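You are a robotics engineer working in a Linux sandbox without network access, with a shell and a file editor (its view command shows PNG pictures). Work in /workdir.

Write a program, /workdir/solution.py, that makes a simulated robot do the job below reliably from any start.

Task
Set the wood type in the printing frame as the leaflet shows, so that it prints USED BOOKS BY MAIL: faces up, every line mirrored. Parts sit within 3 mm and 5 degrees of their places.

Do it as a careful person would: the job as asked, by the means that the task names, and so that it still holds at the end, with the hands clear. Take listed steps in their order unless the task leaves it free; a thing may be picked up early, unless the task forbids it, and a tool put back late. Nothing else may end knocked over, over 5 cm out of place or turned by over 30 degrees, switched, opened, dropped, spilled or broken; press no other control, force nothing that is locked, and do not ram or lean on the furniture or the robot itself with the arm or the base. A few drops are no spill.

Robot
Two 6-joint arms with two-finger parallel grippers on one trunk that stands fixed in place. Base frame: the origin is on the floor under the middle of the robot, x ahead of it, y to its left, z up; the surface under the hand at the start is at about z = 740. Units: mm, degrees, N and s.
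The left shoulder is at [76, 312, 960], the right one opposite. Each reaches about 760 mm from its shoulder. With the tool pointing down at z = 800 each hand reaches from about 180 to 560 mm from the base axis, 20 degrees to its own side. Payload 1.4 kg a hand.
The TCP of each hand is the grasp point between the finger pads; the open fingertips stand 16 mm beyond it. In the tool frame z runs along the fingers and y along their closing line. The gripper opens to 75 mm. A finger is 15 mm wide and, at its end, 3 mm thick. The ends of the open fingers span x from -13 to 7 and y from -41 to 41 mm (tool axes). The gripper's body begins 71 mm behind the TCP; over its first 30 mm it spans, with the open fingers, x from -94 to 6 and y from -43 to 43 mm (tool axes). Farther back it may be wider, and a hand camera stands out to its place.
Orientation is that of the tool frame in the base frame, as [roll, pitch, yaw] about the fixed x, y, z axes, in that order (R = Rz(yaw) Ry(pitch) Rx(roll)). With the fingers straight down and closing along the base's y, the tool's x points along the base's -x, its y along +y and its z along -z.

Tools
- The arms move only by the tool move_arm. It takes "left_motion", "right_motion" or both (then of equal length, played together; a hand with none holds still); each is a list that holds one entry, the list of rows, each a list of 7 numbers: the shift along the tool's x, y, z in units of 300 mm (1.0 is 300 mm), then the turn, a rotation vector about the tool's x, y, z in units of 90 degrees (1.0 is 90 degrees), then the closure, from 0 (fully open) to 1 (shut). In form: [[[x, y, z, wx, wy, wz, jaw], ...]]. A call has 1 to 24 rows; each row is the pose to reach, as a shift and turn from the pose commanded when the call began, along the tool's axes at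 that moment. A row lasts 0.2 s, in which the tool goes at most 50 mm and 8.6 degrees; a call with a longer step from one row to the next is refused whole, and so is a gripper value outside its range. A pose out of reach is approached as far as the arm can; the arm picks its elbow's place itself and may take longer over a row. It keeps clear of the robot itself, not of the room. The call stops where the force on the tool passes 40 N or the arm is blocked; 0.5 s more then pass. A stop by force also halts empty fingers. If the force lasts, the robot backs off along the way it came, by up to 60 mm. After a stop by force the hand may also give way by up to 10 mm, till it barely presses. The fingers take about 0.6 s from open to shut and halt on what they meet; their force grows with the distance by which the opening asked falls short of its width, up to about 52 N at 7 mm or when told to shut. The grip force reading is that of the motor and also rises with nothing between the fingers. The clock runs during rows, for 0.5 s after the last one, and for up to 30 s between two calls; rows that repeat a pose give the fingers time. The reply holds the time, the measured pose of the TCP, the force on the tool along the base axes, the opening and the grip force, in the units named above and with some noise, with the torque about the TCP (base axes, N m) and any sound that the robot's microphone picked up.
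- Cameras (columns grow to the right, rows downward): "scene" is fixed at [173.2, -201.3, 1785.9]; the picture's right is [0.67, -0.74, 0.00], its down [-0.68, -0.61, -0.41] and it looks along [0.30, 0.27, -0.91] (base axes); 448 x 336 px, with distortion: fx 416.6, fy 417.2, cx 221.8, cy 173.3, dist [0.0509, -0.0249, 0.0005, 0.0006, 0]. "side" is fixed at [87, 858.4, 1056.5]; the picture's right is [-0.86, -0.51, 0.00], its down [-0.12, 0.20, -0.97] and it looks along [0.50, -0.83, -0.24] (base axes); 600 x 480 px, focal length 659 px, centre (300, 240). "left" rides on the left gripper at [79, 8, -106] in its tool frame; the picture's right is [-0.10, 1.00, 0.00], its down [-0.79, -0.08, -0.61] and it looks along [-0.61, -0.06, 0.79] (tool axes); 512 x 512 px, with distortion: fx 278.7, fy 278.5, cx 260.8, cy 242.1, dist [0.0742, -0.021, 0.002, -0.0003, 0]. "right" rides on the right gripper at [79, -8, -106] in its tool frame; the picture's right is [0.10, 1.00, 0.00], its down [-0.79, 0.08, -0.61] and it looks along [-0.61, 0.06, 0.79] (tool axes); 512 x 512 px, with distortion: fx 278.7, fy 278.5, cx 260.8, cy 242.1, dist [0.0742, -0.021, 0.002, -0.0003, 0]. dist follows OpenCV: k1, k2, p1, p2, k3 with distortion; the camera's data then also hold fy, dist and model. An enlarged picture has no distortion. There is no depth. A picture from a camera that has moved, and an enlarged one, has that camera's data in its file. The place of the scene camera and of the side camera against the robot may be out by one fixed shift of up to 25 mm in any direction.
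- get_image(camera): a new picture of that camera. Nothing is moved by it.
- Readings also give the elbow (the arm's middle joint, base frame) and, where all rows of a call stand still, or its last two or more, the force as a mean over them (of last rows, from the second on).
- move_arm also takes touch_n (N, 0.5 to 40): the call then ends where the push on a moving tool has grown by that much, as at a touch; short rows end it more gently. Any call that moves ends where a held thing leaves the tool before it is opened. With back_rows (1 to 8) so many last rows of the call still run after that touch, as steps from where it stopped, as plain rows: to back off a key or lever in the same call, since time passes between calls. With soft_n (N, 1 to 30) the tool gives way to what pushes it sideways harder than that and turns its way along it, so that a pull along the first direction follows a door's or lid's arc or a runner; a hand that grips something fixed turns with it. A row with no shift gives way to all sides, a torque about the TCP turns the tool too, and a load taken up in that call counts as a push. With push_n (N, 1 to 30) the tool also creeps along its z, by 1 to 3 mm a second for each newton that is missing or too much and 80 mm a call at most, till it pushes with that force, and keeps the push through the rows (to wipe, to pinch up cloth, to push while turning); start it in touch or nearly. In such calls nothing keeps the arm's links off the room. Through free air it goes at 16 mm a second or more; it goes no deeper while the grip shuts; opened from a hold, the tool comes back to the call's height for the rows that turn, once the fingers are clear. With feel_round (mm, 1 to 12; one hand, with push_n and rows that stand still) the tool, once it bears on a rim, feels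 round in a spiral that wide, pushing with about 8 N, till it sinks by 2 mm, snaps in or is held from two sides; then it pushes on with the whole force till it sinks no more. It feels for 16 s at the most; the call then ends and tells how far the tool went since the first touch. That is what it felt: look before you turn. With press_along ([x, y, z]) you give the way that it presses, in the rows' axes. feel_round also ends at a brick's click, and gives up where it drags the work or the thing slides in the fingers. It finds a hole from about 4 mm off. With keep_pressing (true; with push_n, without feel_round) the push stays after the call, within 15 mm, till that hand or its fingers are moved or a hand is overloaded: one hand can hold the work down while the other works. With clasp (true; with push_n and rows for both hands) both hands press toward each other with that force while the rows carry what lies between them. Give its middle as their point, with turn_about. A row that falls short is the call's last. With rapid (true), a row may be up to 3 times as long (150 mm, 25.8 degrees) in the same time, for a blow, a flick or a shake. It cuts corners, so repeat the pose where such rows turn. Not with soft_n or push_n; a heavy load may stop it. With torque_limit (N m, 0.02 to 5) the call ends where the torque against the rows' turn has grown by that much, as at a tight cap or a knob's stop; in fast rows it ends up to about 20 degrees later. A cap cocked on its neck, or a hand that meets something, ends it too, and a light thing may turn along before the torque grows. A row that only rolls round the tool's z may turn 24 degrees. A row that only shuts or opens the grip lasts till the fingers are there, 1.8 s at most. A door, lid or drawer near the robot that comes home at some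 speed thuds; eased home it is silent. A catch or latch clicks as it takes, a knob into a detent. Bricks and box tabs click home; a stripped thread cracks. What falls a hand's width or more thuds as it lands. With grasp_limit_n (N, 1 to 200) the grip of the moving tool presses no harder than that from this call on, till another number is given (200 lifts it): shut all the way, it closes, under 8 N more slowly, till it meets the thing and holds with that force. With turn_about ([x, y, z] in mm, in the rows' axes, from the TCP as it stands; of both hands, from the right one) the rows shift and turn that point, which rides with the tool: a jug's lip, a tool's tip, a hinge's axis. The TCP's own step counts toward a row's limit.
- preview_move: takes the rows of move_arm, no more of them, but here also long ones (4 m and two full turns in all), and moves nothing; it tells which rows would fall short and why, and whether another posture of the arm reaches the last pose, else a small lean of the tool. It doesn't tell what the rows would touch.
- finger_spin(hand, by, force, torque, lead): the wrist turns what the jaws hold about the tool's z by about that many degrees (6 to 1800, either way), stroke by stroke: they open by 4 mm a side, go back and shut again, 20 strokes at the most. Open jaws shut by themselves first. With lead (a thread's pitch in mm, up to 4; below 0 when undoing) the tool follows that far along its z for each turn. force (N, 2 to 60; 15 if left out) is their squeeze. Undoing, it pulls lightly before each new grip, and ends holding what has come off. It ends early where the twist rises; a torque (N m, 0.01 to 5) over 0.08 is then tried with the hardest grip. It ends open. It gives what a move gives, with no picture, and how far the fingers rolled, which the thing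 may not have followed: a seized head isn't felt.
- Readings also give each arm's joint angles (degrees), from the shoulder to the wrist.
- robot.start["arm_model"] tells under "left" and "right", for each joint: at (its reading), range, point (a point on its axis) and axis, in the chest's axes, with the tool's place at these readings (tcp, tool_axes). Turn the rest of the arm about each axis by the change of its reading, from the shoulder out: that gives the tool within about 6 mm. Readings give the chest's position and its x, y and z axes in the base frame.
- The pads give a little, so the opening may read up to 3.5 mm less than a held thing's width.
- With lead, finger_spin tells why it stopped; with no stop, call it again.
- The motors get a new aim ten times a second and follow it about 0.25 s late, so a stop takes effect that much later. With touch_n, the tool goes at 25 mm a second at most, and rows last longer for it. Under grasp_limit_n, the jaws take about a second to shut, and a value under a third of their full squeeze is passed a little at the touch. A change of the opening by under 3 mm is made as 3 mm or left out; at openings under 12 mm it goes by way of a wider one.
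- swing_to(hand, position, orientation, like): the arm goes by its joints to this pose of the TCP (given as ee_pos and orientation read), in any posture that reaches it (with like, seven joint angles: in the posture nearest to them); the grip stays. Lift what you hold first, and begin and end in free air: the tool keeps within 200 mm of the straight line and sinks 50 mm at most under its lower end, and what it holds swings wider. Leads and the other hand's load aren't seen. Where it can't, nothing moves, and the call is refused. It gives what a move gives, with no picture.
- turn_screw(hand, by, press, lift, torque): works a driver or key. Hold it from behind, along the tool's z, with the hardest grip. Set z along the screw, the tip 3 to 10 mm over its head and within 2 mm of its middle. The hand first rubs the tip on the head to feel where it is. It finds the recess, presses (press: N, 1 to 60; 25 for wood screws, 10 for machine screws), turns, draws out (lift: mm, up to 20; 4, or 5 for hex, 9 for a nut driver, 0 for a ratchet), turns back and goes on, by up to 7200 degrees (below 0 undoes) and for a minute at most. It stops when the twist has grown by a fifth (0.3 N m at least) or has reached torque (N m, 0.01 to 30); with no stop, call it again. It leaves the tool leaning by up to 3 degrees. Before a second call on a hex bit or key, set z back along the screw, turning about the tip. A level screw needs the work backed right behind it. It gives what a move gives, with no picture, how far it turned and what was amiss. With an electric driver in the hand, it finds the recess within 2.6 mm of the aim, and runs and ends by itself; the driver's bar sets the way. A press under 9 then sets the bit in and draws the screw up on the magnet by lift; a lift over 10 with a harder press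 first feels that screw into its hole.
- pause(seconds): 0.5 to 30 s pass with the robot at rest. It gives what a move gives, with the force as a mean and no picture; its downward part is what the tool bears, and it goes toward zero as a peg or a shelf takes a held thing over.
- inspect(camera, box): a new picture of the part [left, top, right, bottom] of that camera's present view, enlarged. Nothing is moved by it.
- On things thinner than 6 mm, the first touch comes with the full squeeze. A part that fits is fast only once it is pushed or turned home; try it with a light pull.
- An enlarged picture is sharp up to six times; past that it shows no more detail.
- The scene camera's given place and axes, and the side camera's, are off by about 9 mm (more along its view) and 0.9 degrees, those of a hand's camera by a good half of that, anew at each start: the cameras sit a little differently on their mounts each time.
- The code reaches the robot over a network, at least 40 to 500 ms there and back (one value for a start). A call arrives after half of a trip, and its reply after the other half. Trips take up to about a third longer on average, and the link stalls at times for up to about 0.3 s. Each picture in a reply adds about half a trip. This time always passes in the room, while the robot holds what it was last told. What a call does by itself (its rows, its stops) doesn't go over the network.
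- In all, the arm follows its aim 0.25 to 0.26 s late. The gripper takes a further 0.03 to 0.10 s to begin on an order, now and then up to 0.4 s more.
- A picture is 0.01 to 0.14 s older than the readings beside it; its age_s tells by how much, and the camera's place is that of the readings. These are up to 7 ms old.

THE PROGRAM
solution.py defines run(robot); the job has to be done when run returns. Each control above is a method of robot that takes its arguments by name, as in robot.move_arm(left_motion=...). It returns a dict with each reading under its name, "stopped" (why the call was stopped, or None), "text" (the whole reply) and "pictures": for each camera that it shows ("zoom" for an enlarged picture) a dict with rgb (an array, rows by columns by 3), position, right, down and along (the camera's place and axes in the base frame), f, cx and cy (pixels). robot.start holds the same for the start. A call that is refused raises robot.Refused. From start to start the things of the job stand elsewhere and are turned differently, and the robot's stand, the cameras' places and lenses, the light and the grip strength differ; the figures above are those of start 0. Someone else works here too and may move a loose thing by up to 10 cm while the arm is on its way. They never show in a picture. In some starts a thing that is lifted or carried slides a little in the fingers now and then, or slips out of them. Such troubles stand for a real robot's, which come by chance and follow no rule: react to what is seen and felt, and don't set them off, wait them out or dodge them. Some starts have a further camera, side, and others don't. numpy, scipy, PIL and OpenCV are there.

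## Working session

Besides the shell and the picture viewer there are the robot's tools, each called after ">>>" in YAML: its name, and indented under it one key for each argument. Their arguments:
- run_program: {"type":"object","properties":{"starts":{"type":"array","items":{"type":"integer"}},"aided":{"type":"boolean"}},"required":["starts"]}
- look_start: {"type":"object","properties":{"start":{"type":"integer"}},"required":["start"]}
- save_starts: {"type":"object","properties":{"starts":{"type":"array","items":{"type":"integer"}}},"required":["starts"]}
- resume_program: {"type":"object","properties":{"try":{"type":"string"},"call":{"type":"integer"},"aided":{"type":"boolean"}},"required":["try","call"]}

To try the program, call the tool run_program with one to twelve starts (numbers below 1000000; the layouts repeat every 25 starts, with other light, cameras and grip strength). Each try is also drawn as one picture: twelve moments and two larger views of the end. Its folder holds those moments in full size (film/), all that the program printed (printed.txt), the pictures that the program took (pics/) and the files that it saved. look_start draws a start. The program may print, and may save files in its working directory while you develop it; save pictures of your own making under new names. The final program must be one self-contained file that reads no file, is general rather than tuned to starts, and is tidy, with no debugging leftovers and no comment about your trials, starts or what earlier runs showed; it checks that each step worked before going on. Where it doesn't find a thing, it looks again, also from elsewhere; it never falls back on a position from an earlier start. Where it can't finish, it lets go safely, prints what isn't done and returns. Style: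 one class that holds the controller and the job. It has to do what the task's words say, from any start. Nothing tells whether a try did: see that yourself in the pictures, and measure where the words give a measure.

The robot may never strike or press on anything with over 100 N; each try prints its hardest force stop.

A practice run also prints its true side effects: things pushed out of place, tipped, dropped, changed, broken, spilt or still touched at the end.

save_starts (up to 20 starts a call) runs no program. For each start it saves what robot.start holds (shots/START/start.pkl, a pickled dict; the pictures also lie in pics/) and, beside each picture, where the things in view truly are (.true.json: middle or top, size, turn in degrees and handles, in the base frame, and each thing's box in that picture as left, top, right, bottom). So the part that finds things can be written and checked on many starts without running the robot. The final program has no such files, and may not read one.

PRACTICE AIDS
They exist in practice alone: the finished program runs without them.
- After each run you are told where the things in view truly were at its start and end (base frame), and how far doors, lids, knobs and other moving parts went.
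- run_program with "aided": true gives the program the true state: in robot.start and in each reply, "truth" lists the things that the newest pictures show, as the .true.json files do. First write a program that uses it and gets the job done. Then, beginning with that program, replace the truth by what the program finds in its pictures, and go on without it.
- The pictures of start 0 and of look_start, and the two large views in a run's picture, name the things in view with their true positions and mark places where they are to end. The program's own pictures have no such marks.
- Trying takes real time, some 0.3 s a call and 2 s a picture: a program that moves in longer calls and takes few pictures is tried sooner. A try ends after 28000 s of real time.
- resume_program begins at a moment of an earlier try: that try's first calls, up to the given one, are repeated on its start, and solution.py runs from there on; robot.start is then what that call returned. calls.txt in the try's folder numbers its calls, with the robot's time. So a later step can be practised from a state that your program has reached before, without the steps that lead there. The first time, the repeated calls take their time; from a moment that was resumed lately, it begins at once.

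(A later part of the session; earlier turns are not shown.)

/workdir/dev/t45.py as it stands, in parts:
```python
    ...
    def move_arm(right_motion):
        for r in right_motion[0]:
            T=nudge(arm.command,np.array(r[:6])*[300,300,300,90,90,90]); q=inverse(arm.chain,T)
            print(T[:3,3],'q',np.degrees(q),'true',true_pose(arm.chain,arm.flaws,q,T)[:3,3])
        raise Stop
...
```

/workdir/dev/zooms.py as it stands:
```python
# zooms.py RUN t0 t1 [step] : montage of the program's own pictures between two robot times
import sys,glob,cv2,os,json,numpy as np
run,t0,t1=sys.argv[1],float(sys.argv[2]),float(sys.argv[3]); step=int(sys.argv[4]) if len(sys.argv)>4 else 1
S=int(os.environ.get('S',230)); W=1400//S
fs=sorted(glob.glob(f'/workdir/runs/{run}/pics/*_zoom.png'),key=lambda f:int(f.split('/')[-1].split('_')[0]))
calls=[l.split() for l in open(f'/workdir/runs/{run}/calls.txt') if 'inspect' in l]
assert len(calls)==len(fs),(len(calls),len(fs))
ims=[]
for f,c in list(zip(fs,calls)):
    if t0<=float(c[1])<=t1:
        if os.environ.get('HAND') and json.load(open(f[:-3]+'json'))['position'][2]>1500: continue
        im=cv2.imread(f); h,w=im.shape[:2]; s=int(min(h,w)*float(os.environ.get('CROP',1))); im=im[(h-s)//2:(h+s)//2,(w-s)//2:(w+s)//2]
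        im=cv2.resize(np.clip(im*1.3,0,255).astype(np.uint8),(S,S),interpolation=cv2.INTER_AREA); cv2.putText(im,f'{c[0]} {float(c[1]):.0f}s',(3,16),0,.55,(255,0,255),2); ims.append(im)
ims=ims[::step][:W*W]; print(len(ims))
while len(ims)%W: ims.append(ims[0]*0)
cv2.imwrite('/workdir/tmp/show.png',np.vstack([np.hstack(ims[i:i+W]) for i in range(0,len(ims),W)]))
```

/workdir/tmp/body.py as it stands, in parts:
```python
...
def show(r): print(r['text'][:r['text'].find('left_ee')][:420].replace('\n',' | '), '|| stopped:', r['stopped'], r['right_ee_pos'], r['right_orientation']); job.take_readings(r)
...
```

>>> run_program:
  starts: [21,24]
  aided: false

```text
start 21: the program ran to its end; ended at 1049 s after 559 calls; force stops 0; side effects: none; picture: runs/044_start21/film.png
truly, at the start (base frame, mm): printing frame middle [540.0, -45.0, 749.0], turned 13.0 degrees; star block middle [635.0, 270.0, 756.0], turned -89.0 degrees; letter u block middle [529.0, 293.0, 756.0], turned -102.0 degrees; letter s block middle [475.0, 198.0, 756.0], turned -90.0 degrees; letter e block middle [555.0, 342.0, 756.0], turned -88.0 degrees; letter d block middle [475.0, -310.0, 756.0], turned -89.0 degrees; star block middle [635.0, -238.0, 756.0], turned -89.0 degrees; large letter b block middle [475.0, 342.0, 756.0], turned -87.0 degrees; large letter o block middle [555.0, -238.0, 756.0], turned -94.0 degrees; large letter o block middle [555.0, 198.0, 756.0], turned -95.0 degrees; large letter k block middle [475.0, -382.0, 756.0], turned -86.0 degrees; large letter s block middle [635.0, 342.0, 756.0], turned -89.0 degrees; letter b block middle [475.0, 270.0, 756.0], turned -87.0 degrees; letter y block middle [475.0, -238.0, 756.0], turned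 -92.0 degrees; blank block middle [555.0, -310.0, 754.0], turned -89.0 degrees; letter m block middle [635.0, 198.0, 756.0], turned -93.0 degrees
truly, at the end (base frame, mm): printing frame middle [377.0, -44.0, 749.0], turned 14.0 degrees; star block middle [298.0, -3.0, 758.0], turned -166.0 degrees; letter u block middle [397.0, 21.0, 758.0], turned 14.0 degrees; letter s block middle [371.0, 15.0, 758.0], turned 14.0 degrees; letter e block middle [350.0, 10.0, 758.0], turned 14.0 degrees; letter d block middle [326.0, 4.0, 758.0], turned 14.0 degrees; star block middle [426.0, 29.0, 758.0], turned -166.0 degrees; large letter b block middle [441.0, -28.0, 758.0], turned 14.0 degrees; large letter o block middle [374.0, -45.0, 758.0], turned -166.0 degrees; large letter o block middle [408.0, -36.0, 758.0], turned -166.0 degrees; large letter k block middle [340.0, -53.0, 758.0], turned 14.0 degrees; large letter s block middle [310.0, -60.0, 758.0], turned 14.0 degrees; letter b block middle [475.0, 270.0, 756.0], turned -87.0 degrees; letter y block middle [475.0, -238.0, 756.0], turned -92.0 degrees; blank block middle [555.0, -310.0, 754.0], turned -89.0 degrees; letter m block middle [635.0, 198.0, 756.0], turned -93.0 degrees
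done
set 12 real 532 s; calls 559 ; mishaps 0

start 24: the program ran to its end; ended at 1045 s after 590 calls; force stops 0; side effects: none; picture: runs/044_start24/film.png
truly, at the start (base frame, mm): printing frame middle [574.0, 7.0, 749.0], turned 85.0 degrees; star block middle [635.0, 270.0, 756.0], turned -89.0 degrees; letter u block middle [555.0, 270.0, 756.0], turned -91.0 degrees; letter s block middle [475.0, 198.0, 756.0], turned -90.0 degrees; letter e block middle [555.0, 342.0, 756.0], turned -88.0 degrees; letter d block middle [475.0, -310.0, 756.0], turned -88.0 degrees; star block middle [635.0, -238.0, 756.0], turned -89.0 degrees; large letter b block middle [475.0, 342.0, 756.0], turned -87.0 degrees; large letter o block middle [555.0, -238.0, 756.0], turned -94.0 degrees; large letter o block middle [555.0, 198.0, 756.0], turned -95.0 degrees; large letter k block middle [475.0, -382.0, 756.0], turned -86.0 degrees; large letter s block middle [635.0, 342.0, 756.0], turned -89.0 degrees; letter b block middle [475.0, 270.0, 756.0], turned -87.0 degrees; letter y block middle [475.0, -238.0, 756.0], turned -92.0 degrees; blank block middle [555.0, -310.0, 754.0], turned -89.0 degrees; letter m block middle [635.0, 198.0, 756.0], turned -93.0 degrees
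truly, at the end (base frame, mm): printing frame middle [363.0, 4.0, 749.0], turned 85.0 degrees; star block middle [310.0, 74.0, 758.0], turned -95.0 degrees; letter u block middle [307.0, 44.0, 758.0], turned 85.0 degrees; letter s block middle [305.0, 18.0, 758.0], turned 85.0 degrees; letter e block middle [303.0, -5.0, 758.0], turned 85.0 degrees; letter d block middle [301.0, -29.0, 758.0], turned 85.0 degrees; star block middle [299.0, -58.0, 758.0], turned -95.0 degrees; large letter b block middle [368.0, 69.0, 758.0], turned 85.0 degrees; large letter o block middle [363.0, 0.0, 758.0], turned -95.0 degrees; large letter o block middle [365.0, 35.0, 758.0], turned -95.0 degrees; large letter k block middle [360.0, -34.0, 758.0], turned 85.0 degrees; large letter s block middle [357.0, -64.0, 758.0], turned 85.0 degrees; letter b block middle [475.0, 270.0, 756.0], turned -87.0 degrees; letter y block middle [475.0, -238.0, 756.0], turned -92.0 degrees; blank block middle [555.0, -310.0, 754.0], turned -89.0 degrees; letter m block middle [610.0, 185.0, 756.0], turned -93.0 degrees
done
set 12 real 602 s; calls 590 ; mishaps 0
```

```bash
cd /workdir && for s in 21 24; do n=$(grep -n "insert .*slot(I" runs/044_start$s/log.txt | cut -d: -f1); tail -n +$((n-6)) runs/044_start$s/log.txt | grep -v -E "look|CK| -> " | cut -c1-235; echo; done; S=345 CROP=.55 HAND=1 python3 dev/zooms.py 044_start21 1030 1100; cp tmp/show.png tmp/show1.png;  S=345 CROP=.55 HAND=1 python3 dev/zooms.py 044_start24 1026 1100; python3 -c "
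import cv2,numpy as np
cv2.imwrite('tmp/show.png',np.vstack([cv2.imread('tmp/show1.png'),cv2.imread('tmp/show.png')]))"
```

```text
[538 1015s]   drive right 2 <[ 370.4 -283.1  764.8] ty0.0 t0.0> miss [0.6 0.3 0.6] [-0.1  0.2  0.1] lead [-0.5  0.2 -0.5  0.  -0.1  0.1] F [-0.1, 0.2, 0.5] w 51.7
[539 1016s]   drive right 1 <[ 370.4 -283.1  764.8] ty0.0 t0.0> miss [0.6 0.3 0.6] [-0.1  0.2  0.1] lead [-1.  -0.1 -1.1  0.1 -0.2  0. ] F [0.7, 0.2, 0.4] w 51.7
[540 1018s]   grip right (0, 20) 35.5 16.0
[541 1019s]   drive right 1 <[ 370.3 -282.5  811.1] ty0.1 t0.1> miss [-0.1 -0.3 -2.1] [ 0.3 -0.  -0.1] lead [-1.   0.2  1.  -0.2 -0.2  0.1] F [0.5, 0.2, -0.8] w 35.5
[541 1019s]  insert right slot(I,-54,-59)
[542 1022s]   drive right 9 <[ 344.6 -112.5  811.5] ty13.9 t9.0> miss [-0.3 -2.1  2.3] [-0.3 -0.2  0.2] lead [-0.7  2.3 -1.3  0.1  0.  -0. ] F [-0.4, -0.4, 0.2] w 35.5
[543 1024s]   drive right 1 <[ 344.6 -112.5  811.5] ty13.9 t9.0> miss [-0.4 -0.3 -0.3] [-0.4 -0.1  0.2] lead [-0.2  2.6 -1.   0.4  0.2 -0.1] F [-0.8, -0.3, 0.6] w 35.5
[543 1024s]   align right slot(I,-54,-59) <[-49.3 -56.1  46.8] y0.0 t9.0> [2.50,4,4,3,..]
[544 1024s]     row [-3.3  0.8  0.7  0.5  0.2  0.3] 0.81 7
[544 1024s]     hold [  1.9  -0.  -23.7  -0.3   1.6   0.3] score 0.95 8
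[544 1024s]    held [ 7.4  1.8 40.4  7.7  1.3  0.4]
[545 1028s]   drive right 1 <[ 341.3 -113.1  788.5] ty13.7 t10.0> miss [0.8 2.1 0.1] [ 0.5  0.1 -0.1] lead [-1.   0.5 -1.1 -0.   0.1 -0. ] F [-0.4, -0.2, -1.1] w 35.5
[546 1029s]   drive right 1 <[ 341.3 -113.1  788.5] ty13.7 t10.0> miss [-0.8 -0.3 -1.6] [ 0.   0.2 -0. ] lead [-0.2  0.8  0.5 -0.1 -0.2 -0. ] F [0.8, 0.0, -0.3] w 35.5
[547 1030s]   drive right 1 <[ 341.3 -113.1  788.5] ty13.7 t10.0> miss [-0.5  0.3 -0.5] [ 0.   0.2 -0. ] lead [ 0.2  0.5  1.1 -0.1 -0.4 -0. ] F [0.8, 0.2, 0.4] w 35.5
[547 1030s]   align right slot(I,-54,-59) <[-49.3 -56.1  24.8] y0.0 t9.0> [1.50,1.20,1.20,1.50,..]
[548 1030s]     row [-2.9 -0.8  1.4  0.4  0.2  0.1] 0.81 7
[548 1030s]     hold [  1.6  -0.  -23.3  -0.3   1.6   0.3] score 0.87 8
[548 1030s]    held [ 4.2  4.3 16.8  9.2  0.2  0.1]
[549 1033s]    drive right 1 <[ 342.1 -114.3  789. ] ty13.5 t9.9> miss [-0.1  0.7  0.6] [-0.1 -0.1  0.1] lead [ 0.3 -0.3  0.5  0.  -0.3 -0.1] F [-0.3, 0.2, -1.2] w 35.5
[550 1034s]    drive right 1 <[ 342.1 -114.3  789. ] ty13.5 t9.9> miss [0.1 0.4 0.5] [-0.1 -0.1  0.1] lead [ 0.2 -0.7 -0.   0.1 -0.2 -0.2] F [-0.2, 0.1, 0.7] w 35.5
[551 1034s]     row [-2.7 -1.4  1.2  0.4  0.3  0.1] 0.82 7
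[551 1034s]     hold [  1.8  -0.1 -23.7  -0.5   1.7   0.3] score 0.91 8
[551 1034s]    held [ 5.4  3.3 18.1  8.8 -0.1  0.1]
[552 1040s]   drive right 10 <[ 342.7 -116.8  776. ] ty13.7 t1.7> miss [0.3 1.9 1. ] [ 1.  -0.2 -0.4] lead [ 0.2 -0.7 -0.   0.1 -0.2 -0.2] F [-0.2, 0.9, 3.0] w 35.5
[553 1040s]    row [-2.9 -2.   0.8  0.3  0.2  0.1] 0.84 7
[553 1040s]    hold [  1.3   0.1 -24.   -0.4   2.7   0.2] score 0.86 8
[553 1040s]   held [ 5.9 -0.4  5.3  1.1  0.8 -0.5]
[554 1043s]   drive right 3 <[ 337.4 -115.4  776. ] ty13.8 t2.6> miss [2.2 1.  1. ] [ 1.  -0.4 -0.1] lead [ 0.2 -0.7 -0.   0.1 -0.2 -0.2] F [1.4, 1.3, 4.6] w 35.5
[555 1043s]    row [-3.3 -0.6  1.2  0.2  0.   0.3] 0.82 7
[555 1043s]    hold [  1.3   0.  -23.7  -0.3   3.7   0.3] score 0.9 8
[555 1043s]   held [ 3.5 -0.5  5.4  1.1  0.5 -0.2]
[556 1046s]   grip right (np.float64(45.0),) 45.6 0.1
[556 1046s]   opened at <[ 339.4 -115.1  777.1] ty13.5 t3.1>
[557 1046s]   row [-2.5 -1.8  1.1  0.1  0.   0.1] 0.81 7
[558 1049s]   drive right 1 <[ 339.4 -115.1  803.1] ty13.5 t3.1> miss [ 0.1 -0.8  0.1] [-0.   0.1 -0.1] lead [ 0.1  0.1 -0.1  0.2 -0.3 -0.1] F [0.5, -0.5, 0.2] w 45.6
[559 1049s]   row [-2.4 -1.4  1.3  0.5  0.2 -0. ] 0.8 7

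[549 975s]   drive right 2 <[ 369.  -190.4  764.9] ty30.0 t0.0> miss [-0.1  0.3 -0.8] [-0.4  0.3  0.1] lead [ 0.5  0.9 -1.5 -0.3  0.1  0.2] F [-0.9, -0.3, 0.5] w 51.6
[550 976s]   drive right 1 <[ 369.  -190.4  764.9] ty30.0 t0.0> miss [-0.1  0.3 -0.8] [-0.4  0.3  0.1] lead [ 0.7  0.6 -0.7  0.1 -0.2  0.1] F [-0.7, 0.1, 0.4] w 51.6
[551 978s]   grip right (0, 20) 35.5 20.5
[552 980s]   drive right 1 <[ 370.  -190.6  811. ] ty30.1 t0.3> miss [ 0.5 -1.2  0.1] [ 0.  -0.3  0. ] lead [ 0.2  1.8 -0.8  0.1  0.   0.1] F [1.4, 1.5, -0.8] w 35.5
[552 980s]  insert right slot(I,-54,-59)
[553 984s]   drive right 14 <[419.9 -51.6 811.4] ty85.3 t9.0> miss [0.2 1.1 0.9] [ 0.2 -0.1 -0.3] lead [ 0.   0.7 -1.7 -0.1  0.1  0.4] F [-0.5, 0.1, 0.4] w 35.5
[553 984s]   align right slot(I,-54,-59) <[-48.  -56.1  46.8] y0.0 t9.0> [2.50,4,4,3,..]
[554 984s]     row [-1.6  2.7  1.8  0.3  0.1  0.5] 0.71 7
[554 984s]     hold [  2.5   0.6 -24.    0.1   2.1  -0.2] score 0.98 8
[554 984s]    held [ 9.1  0.7 40.2  8.8  1.8 -0.7]
[555 987s]    drive right 1 <[418.1 -53.7 811.9] ty85.8 t9.4> miss [-1.6 -0.4 -1. ] [-0.4  0.1  0.3] lead [ 1.6  1.1 -0.6  0.3 -0.   0.1] F [0.0, 1.7, 0.1] w 35.5
[556 988s]    drive right 1 <[418.1 -53.7 811.9] ty85.8 t9.4> miss [ 0.8  0.8 -0.1] [ 0.3 -0.1  0.1] lead [ 0.7  0.2 -0.6 -0.   0.   0. ] F [-0.7, -1.1, 0.3] w 35.5
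[557 989s]    drive right 1 <[418.1 -53.7 811.9] ty85.8 t9.4> miss [ 0.2 -0.2 -0.2] [0.1 0.1 0.1] lead [ 0.5  0.4 -0.4 -0.1 -0.  -0.1] F [-2.5, -2.1, -0.4] w 35.5
[558 989s]     row [-2.5  1.2  2.   0.2  0.2  0.2] 0.74 7
[558 989s]     hold [  3.5   0.3 -23.4   0.1   2.1  -0.1] score 0.97 8
[558 989s]    held [ 8.6  3.1 39.9  9.2 -0.2  0.5]
[559 993s]   drive right 1 <[418.6 -56.  789.6] ty85.4 t9.2> miss [-1.1  1.6  0.9] [0.  0.1 0.2] lead [ 1.6 -1.2 -1.3 -0.1 -0.2 -0.3] F [-1.8, -0.2, -0.1] w 35.5
[560 994s]   drive right 1 <[418.6 -56.  789.6] ty85.4 t9.2> miss [ 1.2 -0.8  0.5] [-0.   0.  -0.1] lead [ 0.4 -0.3 -1.7 -0.1 -0.2 -0.2] F [0.7, -0.1, -0.2] w 35.5
[561 995s]   drive right 1 <[418.6 -56.  789.6] ty85.4 t9.2> miss [ 1.2 -0.3 -0.2] [-0.   0.  -0.1] lead [-0.7 -0.  -1.5 -0.1 -0.3 -0.1] F [-1.1, -0.4, 0.2] w 35.5
[562 996s]   drive right 1 <[418.6 -56.  789.6] ty85.4 t9.2> miss [ 0.5  0.4 -0.3] [ 0.1 -0.2  0.1] lead [-1.2 -0.4 -1.2 -0.2 -0.1 -0.2] F [1.5, 0.8, 1.9] w 35.5
[562 996s]   align right slot(I,-54,-59) <[-48.  -56.1  24.8] y0.0 t9.0> [1.50,1.20,1.20,1.50,..]
[563 996s]     row [-1.8  2.1  1.7  0.2  0.2  0.3] 0.72 7
[563 996s]     hold [  2.5   0.9 -23.9   0.1   2.   -0.1] score 0.9 9
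[563 996s]    held [ 5.1  1.9 17.4  8.8 -0.2 -0.1]
[564 1002s]   drive right 10 <[420.7 -54.3 776.7] ty85.8 t1.9> miss [-1.4 -2.5  7.1] [-0.8  0.  -0.4] lead [-1.2 -0.4 -1.2 -0.2 -0.1 -0.2] F [-0.6, 2.6, 14.4] w 35.5
[565 1002s]    row [-3.2 -0.7  0.3 -0.   0.4  0.4] 0.62 7
[565 1002s]    hold [  2.5   0.6 -23.9   0.    2.6  -0.2] score 0.99 8
[565 1002s]   held [ 4.8  0.4 12.3  0.2  1.1 -0.5]
[566 1005s]   drive right 1 <[419.3 -56.8 810. ] ty85.4 t1.1> miss [-0.4 -0.8 -2.2] [-0.1 -0.1 -0. ] lead [-0.9  0.4  1.  -0.  -0.  -0.2] F [0.2, 0.4, -0.6] w 35.5
[567 1007s]   drive right 5 <[417.7 -53.  810.3] ty85.7 t9.4> miss [-1.3 -0.3  0.5] [ 0.   0.2 -0.3] lead [ 0.5  0.8  0.5 -0.1 -0.2  0.1] F [0.5, 0.4, -0.6] w 35.5
[567 1007s]   align right slot(I,-54,-59) <[-48.  -61.1  46.8] y0.0 t9.0> [2.50,4,4,3,..]
[568 1007s]     row [-1.9 -0.4  1.9 -0.2  0.5  0.3] 0.6 7
[568 1007s]     hold [  2.5   0.7 -24.1   0.    2.2  -0.1] score 0.99 8
[568 1007s]    held [ 7.4 -0.5 37.5 -8.6 -0.9 -0.6]
[569 1010s]   drive right 1 <[418.2 -54.1 791.1] ty86.0 t9.3> miss [-0.5  0.6  0.2] [ 0.2  0.1 -0.2] lead [ 1.   0.2  0.3 -0.3 -0.3  0.4] F [0.8, -0.5, 0.1] w 35.5
[569 1010s]   align right slot(I,-54,-59) <[-48.  -61.1  24.8] y0.0 t9.0> [1.50,1.20,1.20,1.50,..]
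[570 1010s]     row [-1.9 -0.1  1.8 -0.3  0.5  0.2] 0.57 7
[570 1010s]     hold [  2.6   0.7 -23.8  -0.    2.   -0.2] score 0.96 8
[570 1010s]    held [ 7.2 -2.3 18.3 -8.9 -0.5 -0.2]
[571 1015s]   drive right 10 <[415.8 -54.1 777.7] ty85.8 t1.4> miss [0.4 0.5 4.9] [-0.4 -0.1  0.2] lead [ 1.   0.2  0.3 -0.3 -0.3  0.4] F [-1.3, 0.1, 6.1] w 35.5
[572 1015s]    row [-2.3 -0.1  0.1 -0.   0.2  0.1] 0.68 7
[572 1015s]    hold [  2.3   0.7 -23.8  -0.    1.7  -0.3] score 1.0 8
[572 1015s]   held [ 7.1  2.8 11.7 -0.4  0.5  0.2]
[573 1018s]   drive right 1 <[416.2 -53.6 809.9] ty85.9 t1.1> miss [ 1.  -0.  -0.5] [ 0.1 -0.3  0.3] lead [ 0.   0.2  0.7 -0.4  0.   0.1] F [0.2, -0.2, -0.5] w 35.5
[574 1021s]   drive right 6 <[420.3 -52.6 810.1] ty85.5 t9.2> miss [ 0.  -0.3  1.8] [-0.7 -0.2 -0.1] lead [ 0.   0.5 -1.   0.2  0.3  0.2] F [-0.5, 0.0, -0.6] w 35.5
[574 1021s]   align right slot(I,-54,-59) <[-48.  -56.1  46.8] y0.0 t9.0> [2.50,4,4,3,..]
[575 1021s]     row [-2.7  0.8  1.8  0.3  0.2  0.1] 0.71 7
[575 1021s]     hold [  2.7   0.4 -24.1   0.1   2.2  -0.1] score 0.98 8
[575 1021s]    held [ 8.8  1.6 39.6  8.5  1.  -0.1]
[576 1024s]   drive right 1 <[419.3 -55.6 790. ] ty85.4 t9.4> miss [1.7 0.3 1.3] [0.2 0.4 0.3] lead [-1.6  0.3 -2.2  0.  -0.1 -0.1] F [0.1, 0.3, 0.1] w 35.5
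[577 1026s]   drive right 1 <[419.3 -55.6 790. ] ty85.4 t9.4> miss [-1.4 -0.8 -3.6] [ 0.4  0.2 -0. ] lead [-0.3  1.   1.3 -0.4 -0.3 -0.2] F [1.1, 1.4, 0.0] w 35.5
[578 1026s]   drive right 1 <[419.3 -55.6 790. ] ty85.4 t9.4> miss [1.2 1.1 1.7] [ 0.2 -0.1  0.1] lead [-1.5 -0.1 -0.5 -0.6 -0.1 -0.2] F [-0.1, -0.3, -0.5] w 35.5
[579 1028s]   drive right 1 <[419.3 -55.6 790. ] ty85.4 t9.4> miss [-0.6 -0.9 -0.2] [-0.2 -0.1 -0.2] lead [-0.8  0.8 -0.2 -0.3 -0.1 -0. ] F [0.7, 0.2, 0.1] w 35.5
[579 1028s]   align right slot(I,-54,-59) <[-48.  -56.1  24.8] y0.0 t9.0> [1.50,1.20,1.20,1.50,..]
[580 1028s]     row [-1.3  2.5  1.9  0.3  0.1  0.4] 0.65 7
[580 1028s]     hold [  2.8   0.7 -24.    0.1   2.4  -0.2] score 0.93 8
[580 1028s]    held [ 3.9  1.8 17.6  8.9  0.5 -0.5]
[581 1030s]    drive right 1 <[418.3 -54.1 789.9] ty85.7 t9.5> miss [0.5 0.6 0.4] [-0.3 -0.2  0. ] lead [-1.3  0.2 -0.6  0.   0.1 -0.1] F [-0.2, -1.8, -0.4] w 35.5
[582 1030s]     row [-1.4  2.8  1.6  0.3  0.1  0.4] 0.66 7
[582 1030s]     hold [  2.4   0.9 -24.3   0.2   2.1  -0. ] score 0.93 8
[582 1030s]    held [ 6.6  1.9 18.3  8.8 -0.   0.1]
[583 1036s]   drive right 10 <[420.1 -53.8 776.6] ty85.8 t2.0> miss [-2.3  0.7  0.2] [ 0.   0.3 -0.1] lead [-1.3  0.2 -0.6  0.   0.1 -0.1] F [0.2, 0.5, -0.4] w 35.5
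[584 1036s]    row [-0.7  1.3  1.3 -0.1  0.1  0.4] 0.67 7
[584 1036s]    hold [  2.3   0.6 -23.6   0.1   2.3  -0. ] score 1.0 8
[584 1036s]   held [ 6.2  0.3  4.9  0.7  0.2 -0. ]
[585 1040s]   drive right 3 <[417.5 -57.4 776. ] ty85.7 t2.2> miss [0.5 2.3 0.4] [ 0.5 -0.3 -0.1] lead [-1.3  0.2 -0.6  0.   0.1 -0.1] F [-0.6, 0.0, 2.5] w 35.5
[586 1040s]    row [-2.1  0.5  0.8  0.1  0.1  0.1] 0.69 7
[586 1040s]    hold [  2.    0.8 -23.5   0.1   2.4  -0.2] score 1.0 8
[586 1040s]   held [ 5.9  0.3  5.3 -0.5 -0.4 -0. ]
[587 1042s]   grip right (np.float64(45.0),) 45.4 0.1
[587 1042s]   opened at <[419.1 -55.3 776.8] ty85.5 t2.8>
[588 1042s]   row [-1.9  0.6  0.8  0.1  0.1  0.1] 0.64 7
[589 1045s]   drive right 1 <[419.1 -55.3 802.6] ty85.5 t2.8> miss [-2.4 -0.8 -1.2] [-0.2  0.1  0.1] lead [ 1.2  1.   0.7  0.2  0.  -0.2] F [0.4, 0.5, -0.5] w 45.5
[590 1045s]   row [-0.9  0.8  1.6 -0.1  0.1  0.2] 0.66 7

5
6
```

View /workdir/tmp/show.png

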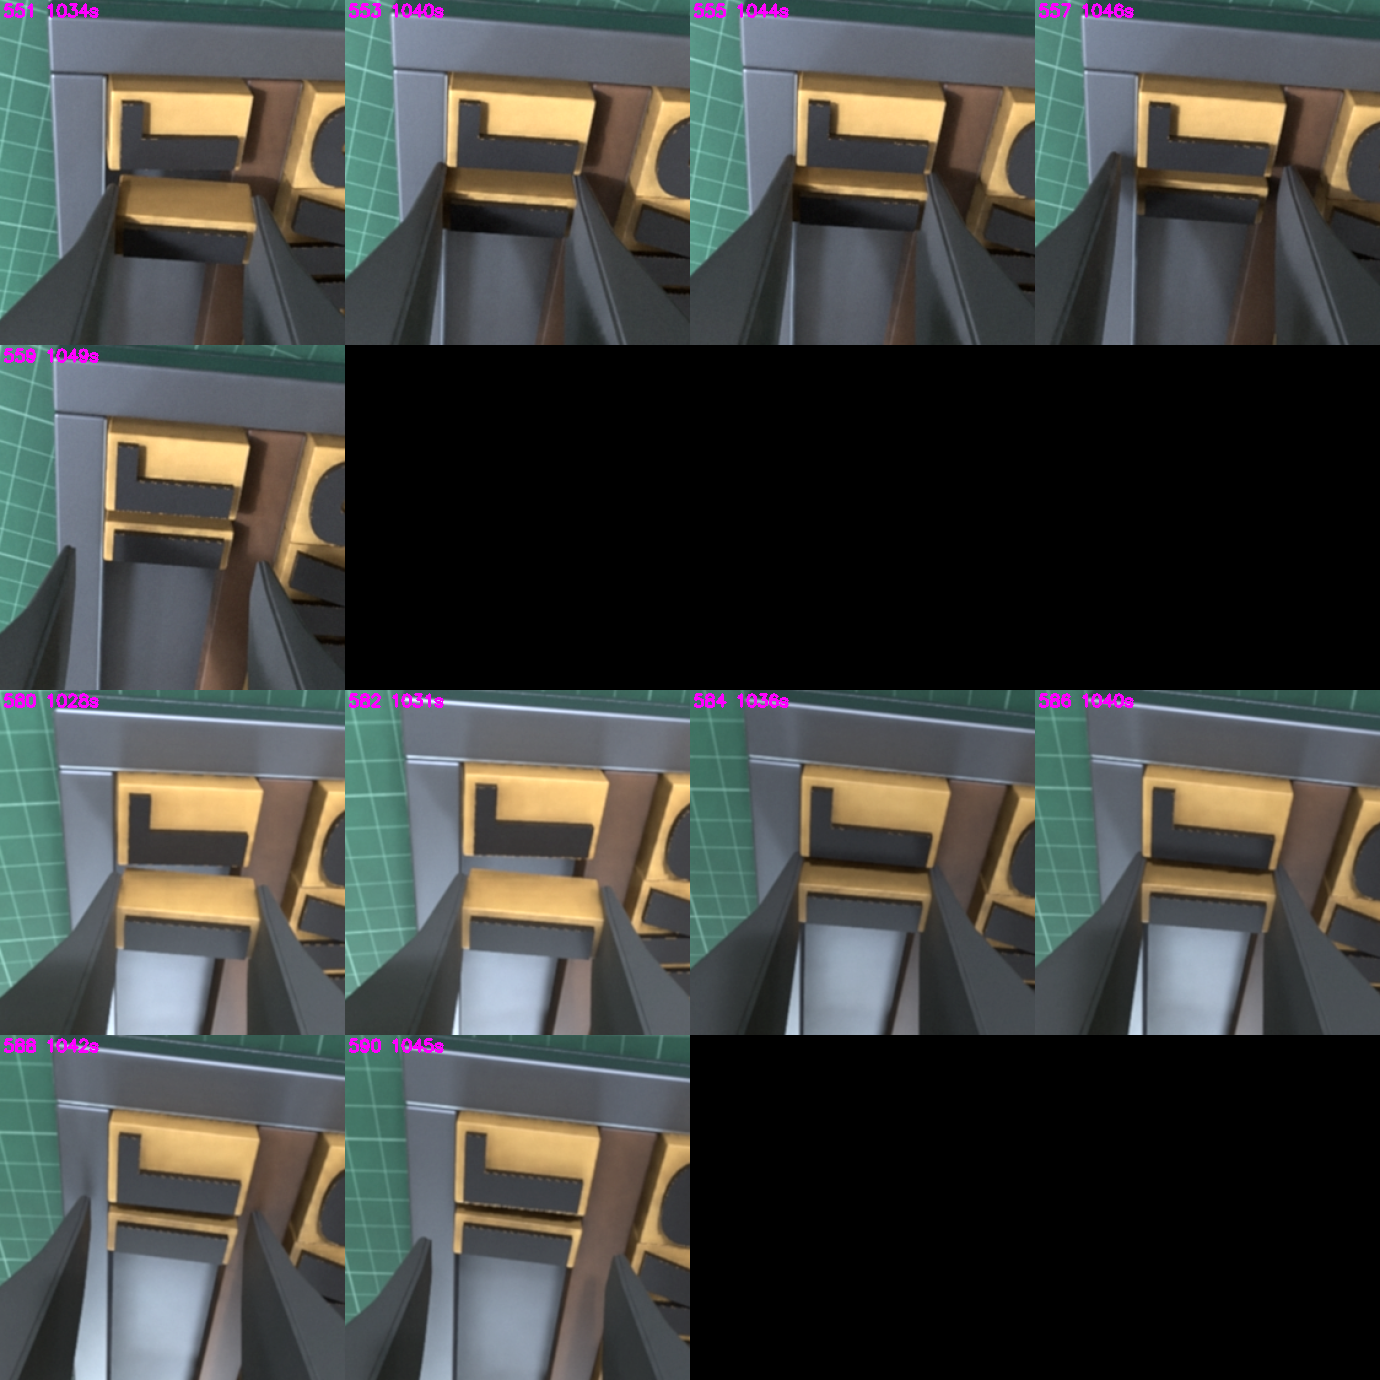

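```bash
cd /workdir && sed -n 544,552p runs/043_start21/calls.txt; sed -n 677,684p runs/043_start21/calls.txt; sed -n 578,589p runs/043_start24/calls.txt; cat > solution.py <<'EOF'
import numpy as np
def run(robot):
    def tell(r, w): print(w, r['right_ee_pos'], r['right_orientation'], 'F', r['right_wrist_force'], r['right_wrist_torque'], r['right_width'], r['right_gripper_force'])
    tell(robot.start, 'start')
    box = [200, 190, 350, 340]
    robot.inspect(camera='right', box=box)
    tell(robot.move_arm(right_motion=[[[0, 0, 0, 0, 0, 0, 1 - 45 / 75]]], grasp_limit_n=200), 'open')
    robot.inspect(camera='right', box=box)
EOF
```

```text
544 1019.3 s inspect
545 1025.4 s move_arm
546 1025.5 s inspect
547 1028.7 s move_arm
548 1029.8 s move_arm
549 1031.1 s move_arm
550 1031.3 s inspect
551 1035.8 s move_arm
552 1036.0 s inspect
677 1352.0 s inspect
678 1357.6 s move_arm
679 1357.8 s inspect
680 1361.0 s move_arm
681 1361.9 s move_arm
682 1363.2 s move_arm
683 1363.3 s inspect
684 1367.9 s move_arm
578 1030.5 s move_arm
579 1030.7 s inspect
580 1033.2 s move_arm
581 1034.2 s move_arm
582 1039.3 s move_arm
583 1040.8 s move_arm
584 1041.0 s inspect
585 1042.7 s inspect
586 1050.0 s move_arm
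587 1051.1 s move_arm
588 1051.2 s inspect
589 1058.7 s move_arm
```

>>> resume_program:
  try: "runs/043_start21"
  call: 547

```text
start 21: the program ran to its end; ended at 1031 s after 3 calls; force stops 0; side effects: type chase is still touched; picture: runs/045_start21/film.png
truly, at the start (base frame, mm): printing frame middle [540.0, -45.0, 749.0], turned 13.0 degrees; star block middle [635.0, 270.0, 756.0], turned -89.0 degrees; letter u block middle [529.0, 293.0, 756.0], turned -102.0 degrees; letter s block middle [475.0, 198.0, 756.0], turned -90.0 degrees; letter e block middle [555.0, 342.0, 756.0], turned -88.0 degrees; letter d block middle [475.0, -310.0, 756.0], turned -89.0 degrees; star block middle [635.0, -238.0, 756.0], turned -89.0 degrees; large letter b block middle [475.0, 342.0, 756.0], turned -87.0 degrees; large letter o block middle [555.0, -238.0, 756.0], turned -94.0 degrees; large letter o block middle [555.0, 198.0, 756.0], turned -95.0 degrees; large letter k block middle [475.0, -382.0, 756.0], turned -86.0 degrees; large letter s block middle [635.0, 342.0, 756.0], turned -89.0 degrees; letter b block middle [475.0, 270.0, 756.0], turned -87.0 degrees; letter y block middle [475.0, -238.0, 756.0], turned -92.0 degrees; blank block middle [555.0, -310.0, 754.0], turned -89.0 degrees; letter m block middle [635.0, 198.0, 756.0], turned -93.0 degrees
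truly, at the end (base frame, mm): printing frame middle [374.0, -43.0, 749.0], turned 14.0 degrees; star block middle [295.0, -3.0, 758.0], turned -166.0 degrees; letter u block middle [394.0, 22.0, 758.0], turned 14.0 degrees; letter s block middle [369.0, 16.0, 758.0], turned 14.0 degrees; letter e block middle [347.0, 10.0, 758.0], turned 14.0 degrees; letter d block middle [324.0, 4.0, 758.0], turned 14.0 degrees; star block middle [424.0, 30.0, 758.0], turned -166.0 degrees; large letter b block middle [438.0, -27.0, 758.0], turned 15.0 degrees; large letter o block middle [371.0, -44.0, 758.0], turned -166.0 degrees; large letter o block middle [405.0, -35.0, 758.0], turned -166.0 degrees; large letter k block middle [338.0, -53.0, 758.0], turned 14.0 degrees; large letter s block middle [308.0, -60.0, 758.0], turned 14.0 degrees; letter b block middle [475.0, 270.0, 756.0], turned -87.0 degrees; letter y block middle [475.0, -238.0, 756.0], turned -92.0 degrees; blank block middle [555.0, -310.0, 754.0], turned -89.0 degrees; letter m block middle [635.0, 198.0, 756.0], turned -93.0 degrees
start [333.7, -104.2, 777.2] [176.3, 4.7, -166.7] F [1.5, 0.5, 0.7] [0.01, 0.0, 0.06] 35.5 15.6
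open [333.1, -104.9, 777.0] [176.4, 4.5, -166.8] F [0.0, 0.5, 0.3] [0.01, 0.0, 0.01] 45.6 0.0
```

```bash
cd /workdir && ls runs/045_start21/pics; python3 -c "
import cv2,glob,numpy as np
fs=sorted(glob.glob('runs/045_start21/pics/*zoom.png'))
cv2.imwrite('tmp/show.png',np.hstack([cv2.resize(np.clip(cv2.imread(f)*1.4,0,255).astype(np.uint8),(600,600)) for f in fs[-2:]]))"
```

```text
601_zoom.json
601_zoom.png
603_zoom.json
603_zoom.png
```

View /workdir/tmp/show.png

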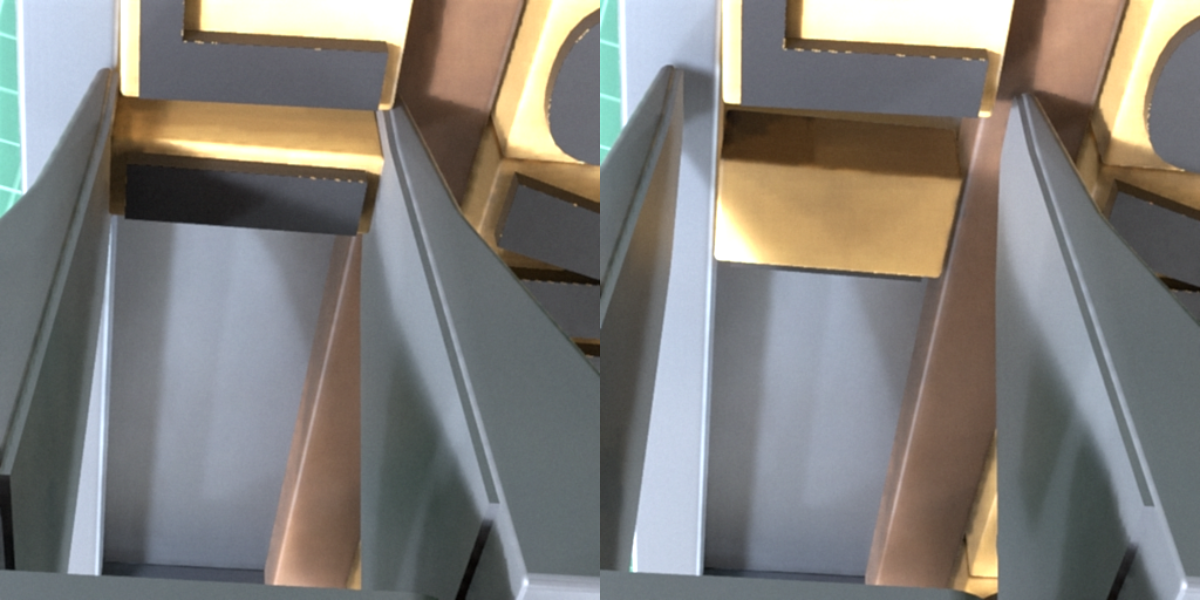

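```bash
cd /workdir && cat > solution.py <<'EOF'
import numpy as np
def run(robot):
    def tell(r, w): print(w, r['right_ee_pos'], r['right_orientation'], 'F', r['right_wrist_force'], r['right_wrist_torque'], r['right_width'], r['right_gripper_force'])
    tell(robot.start, 'start')
    box = [200, 190, 350, 340]
    tell(robot.move_arm(right_motion=[[[-3 / 300, 0, 0, 0, 0, 0, 1]] * 2]), 'back')
    robot.inspect(camera='right', box=box)
    tell(robot.move_arm(right_motion=[[[0, 0, 0, 0, 0, 0, 1 - 45 / 75]]], grasp_limit_n=200), 'open')
    robot.inspect(camera='right', box=box)
EOF
S=200 HAND=1 CROP=.7 python3 dev/zooms.py 043_start24 1500 4800 5; cp tmp/show.png tmp/show1.png
```

```text
49
```

>>> resume_program:
  try: "runs/043_start21"
  call: 547

```text
start 21: the program ran to its end; ended at 1032 s after 4 calls; force stops 0; side effects: none; picture: runs/046_start21/film.png
truly, at the start (base frame, mm): printing frame middle [540.0, -45.0, 749.0], turned 13.0 degrees; star block middle [635.0, 270.0, 756.0], turned -89.0 degrees; letter u block middle [529.0, 293.0, 756.0], turned -102.0 degrees; letter s block middle [475.0, 198.0, 756.0], turned -90.0 degrees; letter e block middle [555.0, 342.0, 756.0], turned -88.0 degrees; letter d block middle [475.0, -310.0, 756.0], turned -89.0 degrees; star block middle [635.0, -238.0, 756.0], turned -89.0 degrees; large letter b block middle [475.0, 342.0, 756.0], turned -87.0 degrees; large letter o block middle [555.0, -238.0, 756.0], turned -94.0 degrees; large letter o block middle [555.0, 198.0, 756.0], turned -95.0 degrees; large letter k block middle [475.0, -382.0, 756.0], turned -86.0 degrees; large letter s block middle [635.0, 342.0, 756.0], turned -89.0 degrees; letter b block middle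 [475.0, 270.0, 756.0], turned -87.0 degrees; letter y block middle [475.0, -238.0, 756.0], turned -92.0 degrees; blank block middle [555.0, -310.0, 754.0], turned -89.0 degrees; letter m block middle [635.0, 198.0, 756.0], turned -93.0 degrees
truly, at the end (base frame, mm): printing frame middle [374.0, -43.0, 749.0], turned 14.0 degrees; star block middle [295.0, -3.0, 758.0], turned -166.0 degrees; letter u block middle [394.0, 22.0, 758.0], turned 14.0 degrees; letter s block middle [369.0, 16.0, 758.0], turned 14.0 degrees; letter e block middle [347.0, 10.0, 758.0], turned 14.0 degrees; letter d block middle [324.0, 4.0, 758.0], turned 14.0 degrees; star block middle [424.0, 30.0, 758.0], turned -166.0 degrees; large letter b block middle [438.0, -27.0, 758.0], turned 15.0 degrees; large letter o block middle [371.0, -44.0, 758.0], turned -166.0 degrees; large letter o block middle [405.0, -35.0, 758.0], turned -166.0 degrees; large letter k block middle [338.0, -53.0, 758.0], turned 14.0 degrees; large letter s block middle [308.0, -60.0, 758.0], turned 14.0 degrees; letter b block middle [475.0, 270.0, 756.0], turned -87.0 degrees; letter y block middle [475.0, -238.0, 756.0], turned -92.0 degrees; blank block middle [555.0, -310.0, 754.0], turned -89.0 degrees; letter m block middle [635.0, 198.0, 756.0], turned -93.0 degrees
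start [333.7, -104.2, 777.2] [176.3, 4.7, -166.7] F [1.5, 0.5, 0.7] [0.01, 0.0, 0.06] 35.5 15.6
back [335.7, -103.8, 777.9] [176.4, 4.5, -166.8] F [0.3, -0.6, -0.2] [0.02, 0.01, -0.03] 35.5 15.9
open [335.3, -104.1, 777.7] [176.4, 4.5, -166.9] F [-0.8, -0.5, 1.0] [0.01, 0.0, -0.02] 45.6 0.1
```

View /workdir/tmp/show1.png

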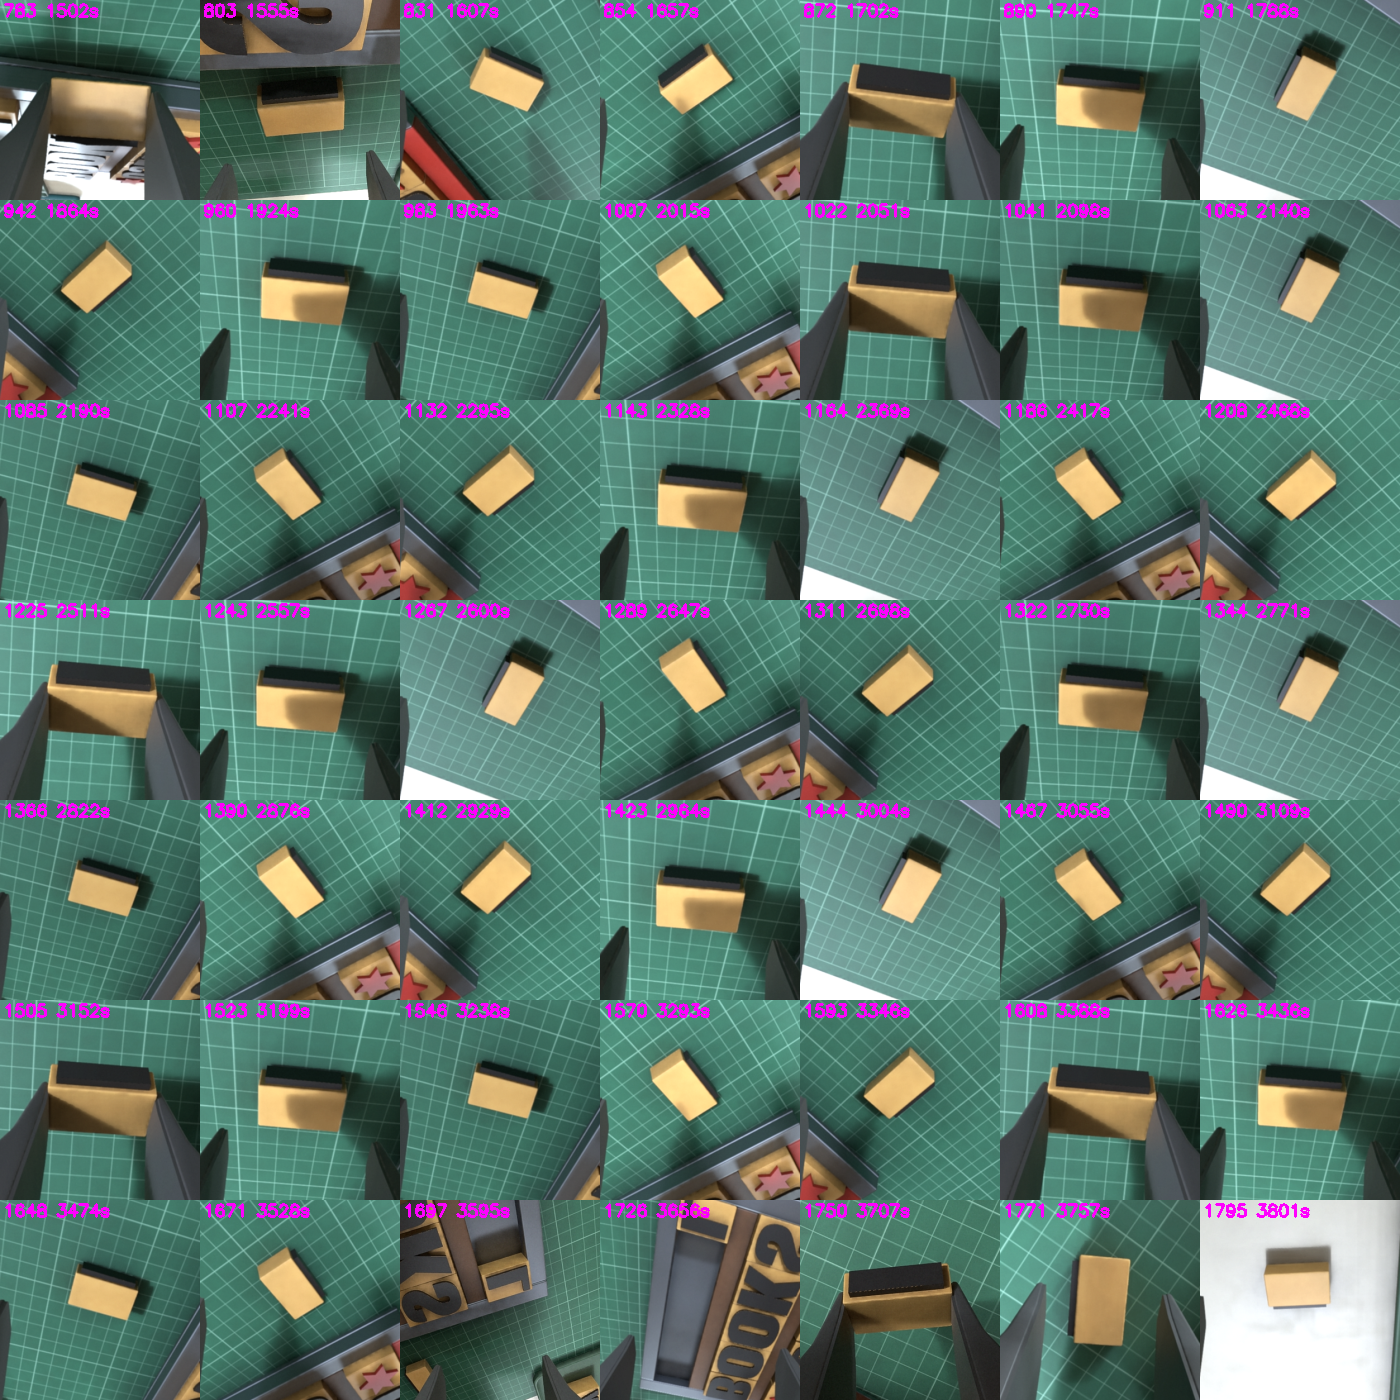

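```bash
cd /workdir && python3 -c "
import cv2,glob,numpy as np
fs=sorted(glob.glob('runs/046_start21/pics/*zoom.png'))
a=np.hstack([cv2.resize(np.clip(cv2.imread(f)*1.4,0,255).astype(np.uint8),(460,460)) for f in fs[-2:]])
cv2.imwrite('tmp/show1.png',a)"; S=230 HAND=1 CROP=.8 python3 dev/zooms.py 043_start24 3800 4250 2;  python3 -c "
import cv2,numpy as np
a=cv2.imread('tmp/show1.png'); b=cv2.imread('tmp/show.png')[:920]
cv2.imwrite('tmp/show.png',np.vstack([np.pad(a,((0,0),(0,b.shape[1]-a.shape[1]),(0,0))),b]))"
```

```text
22
```

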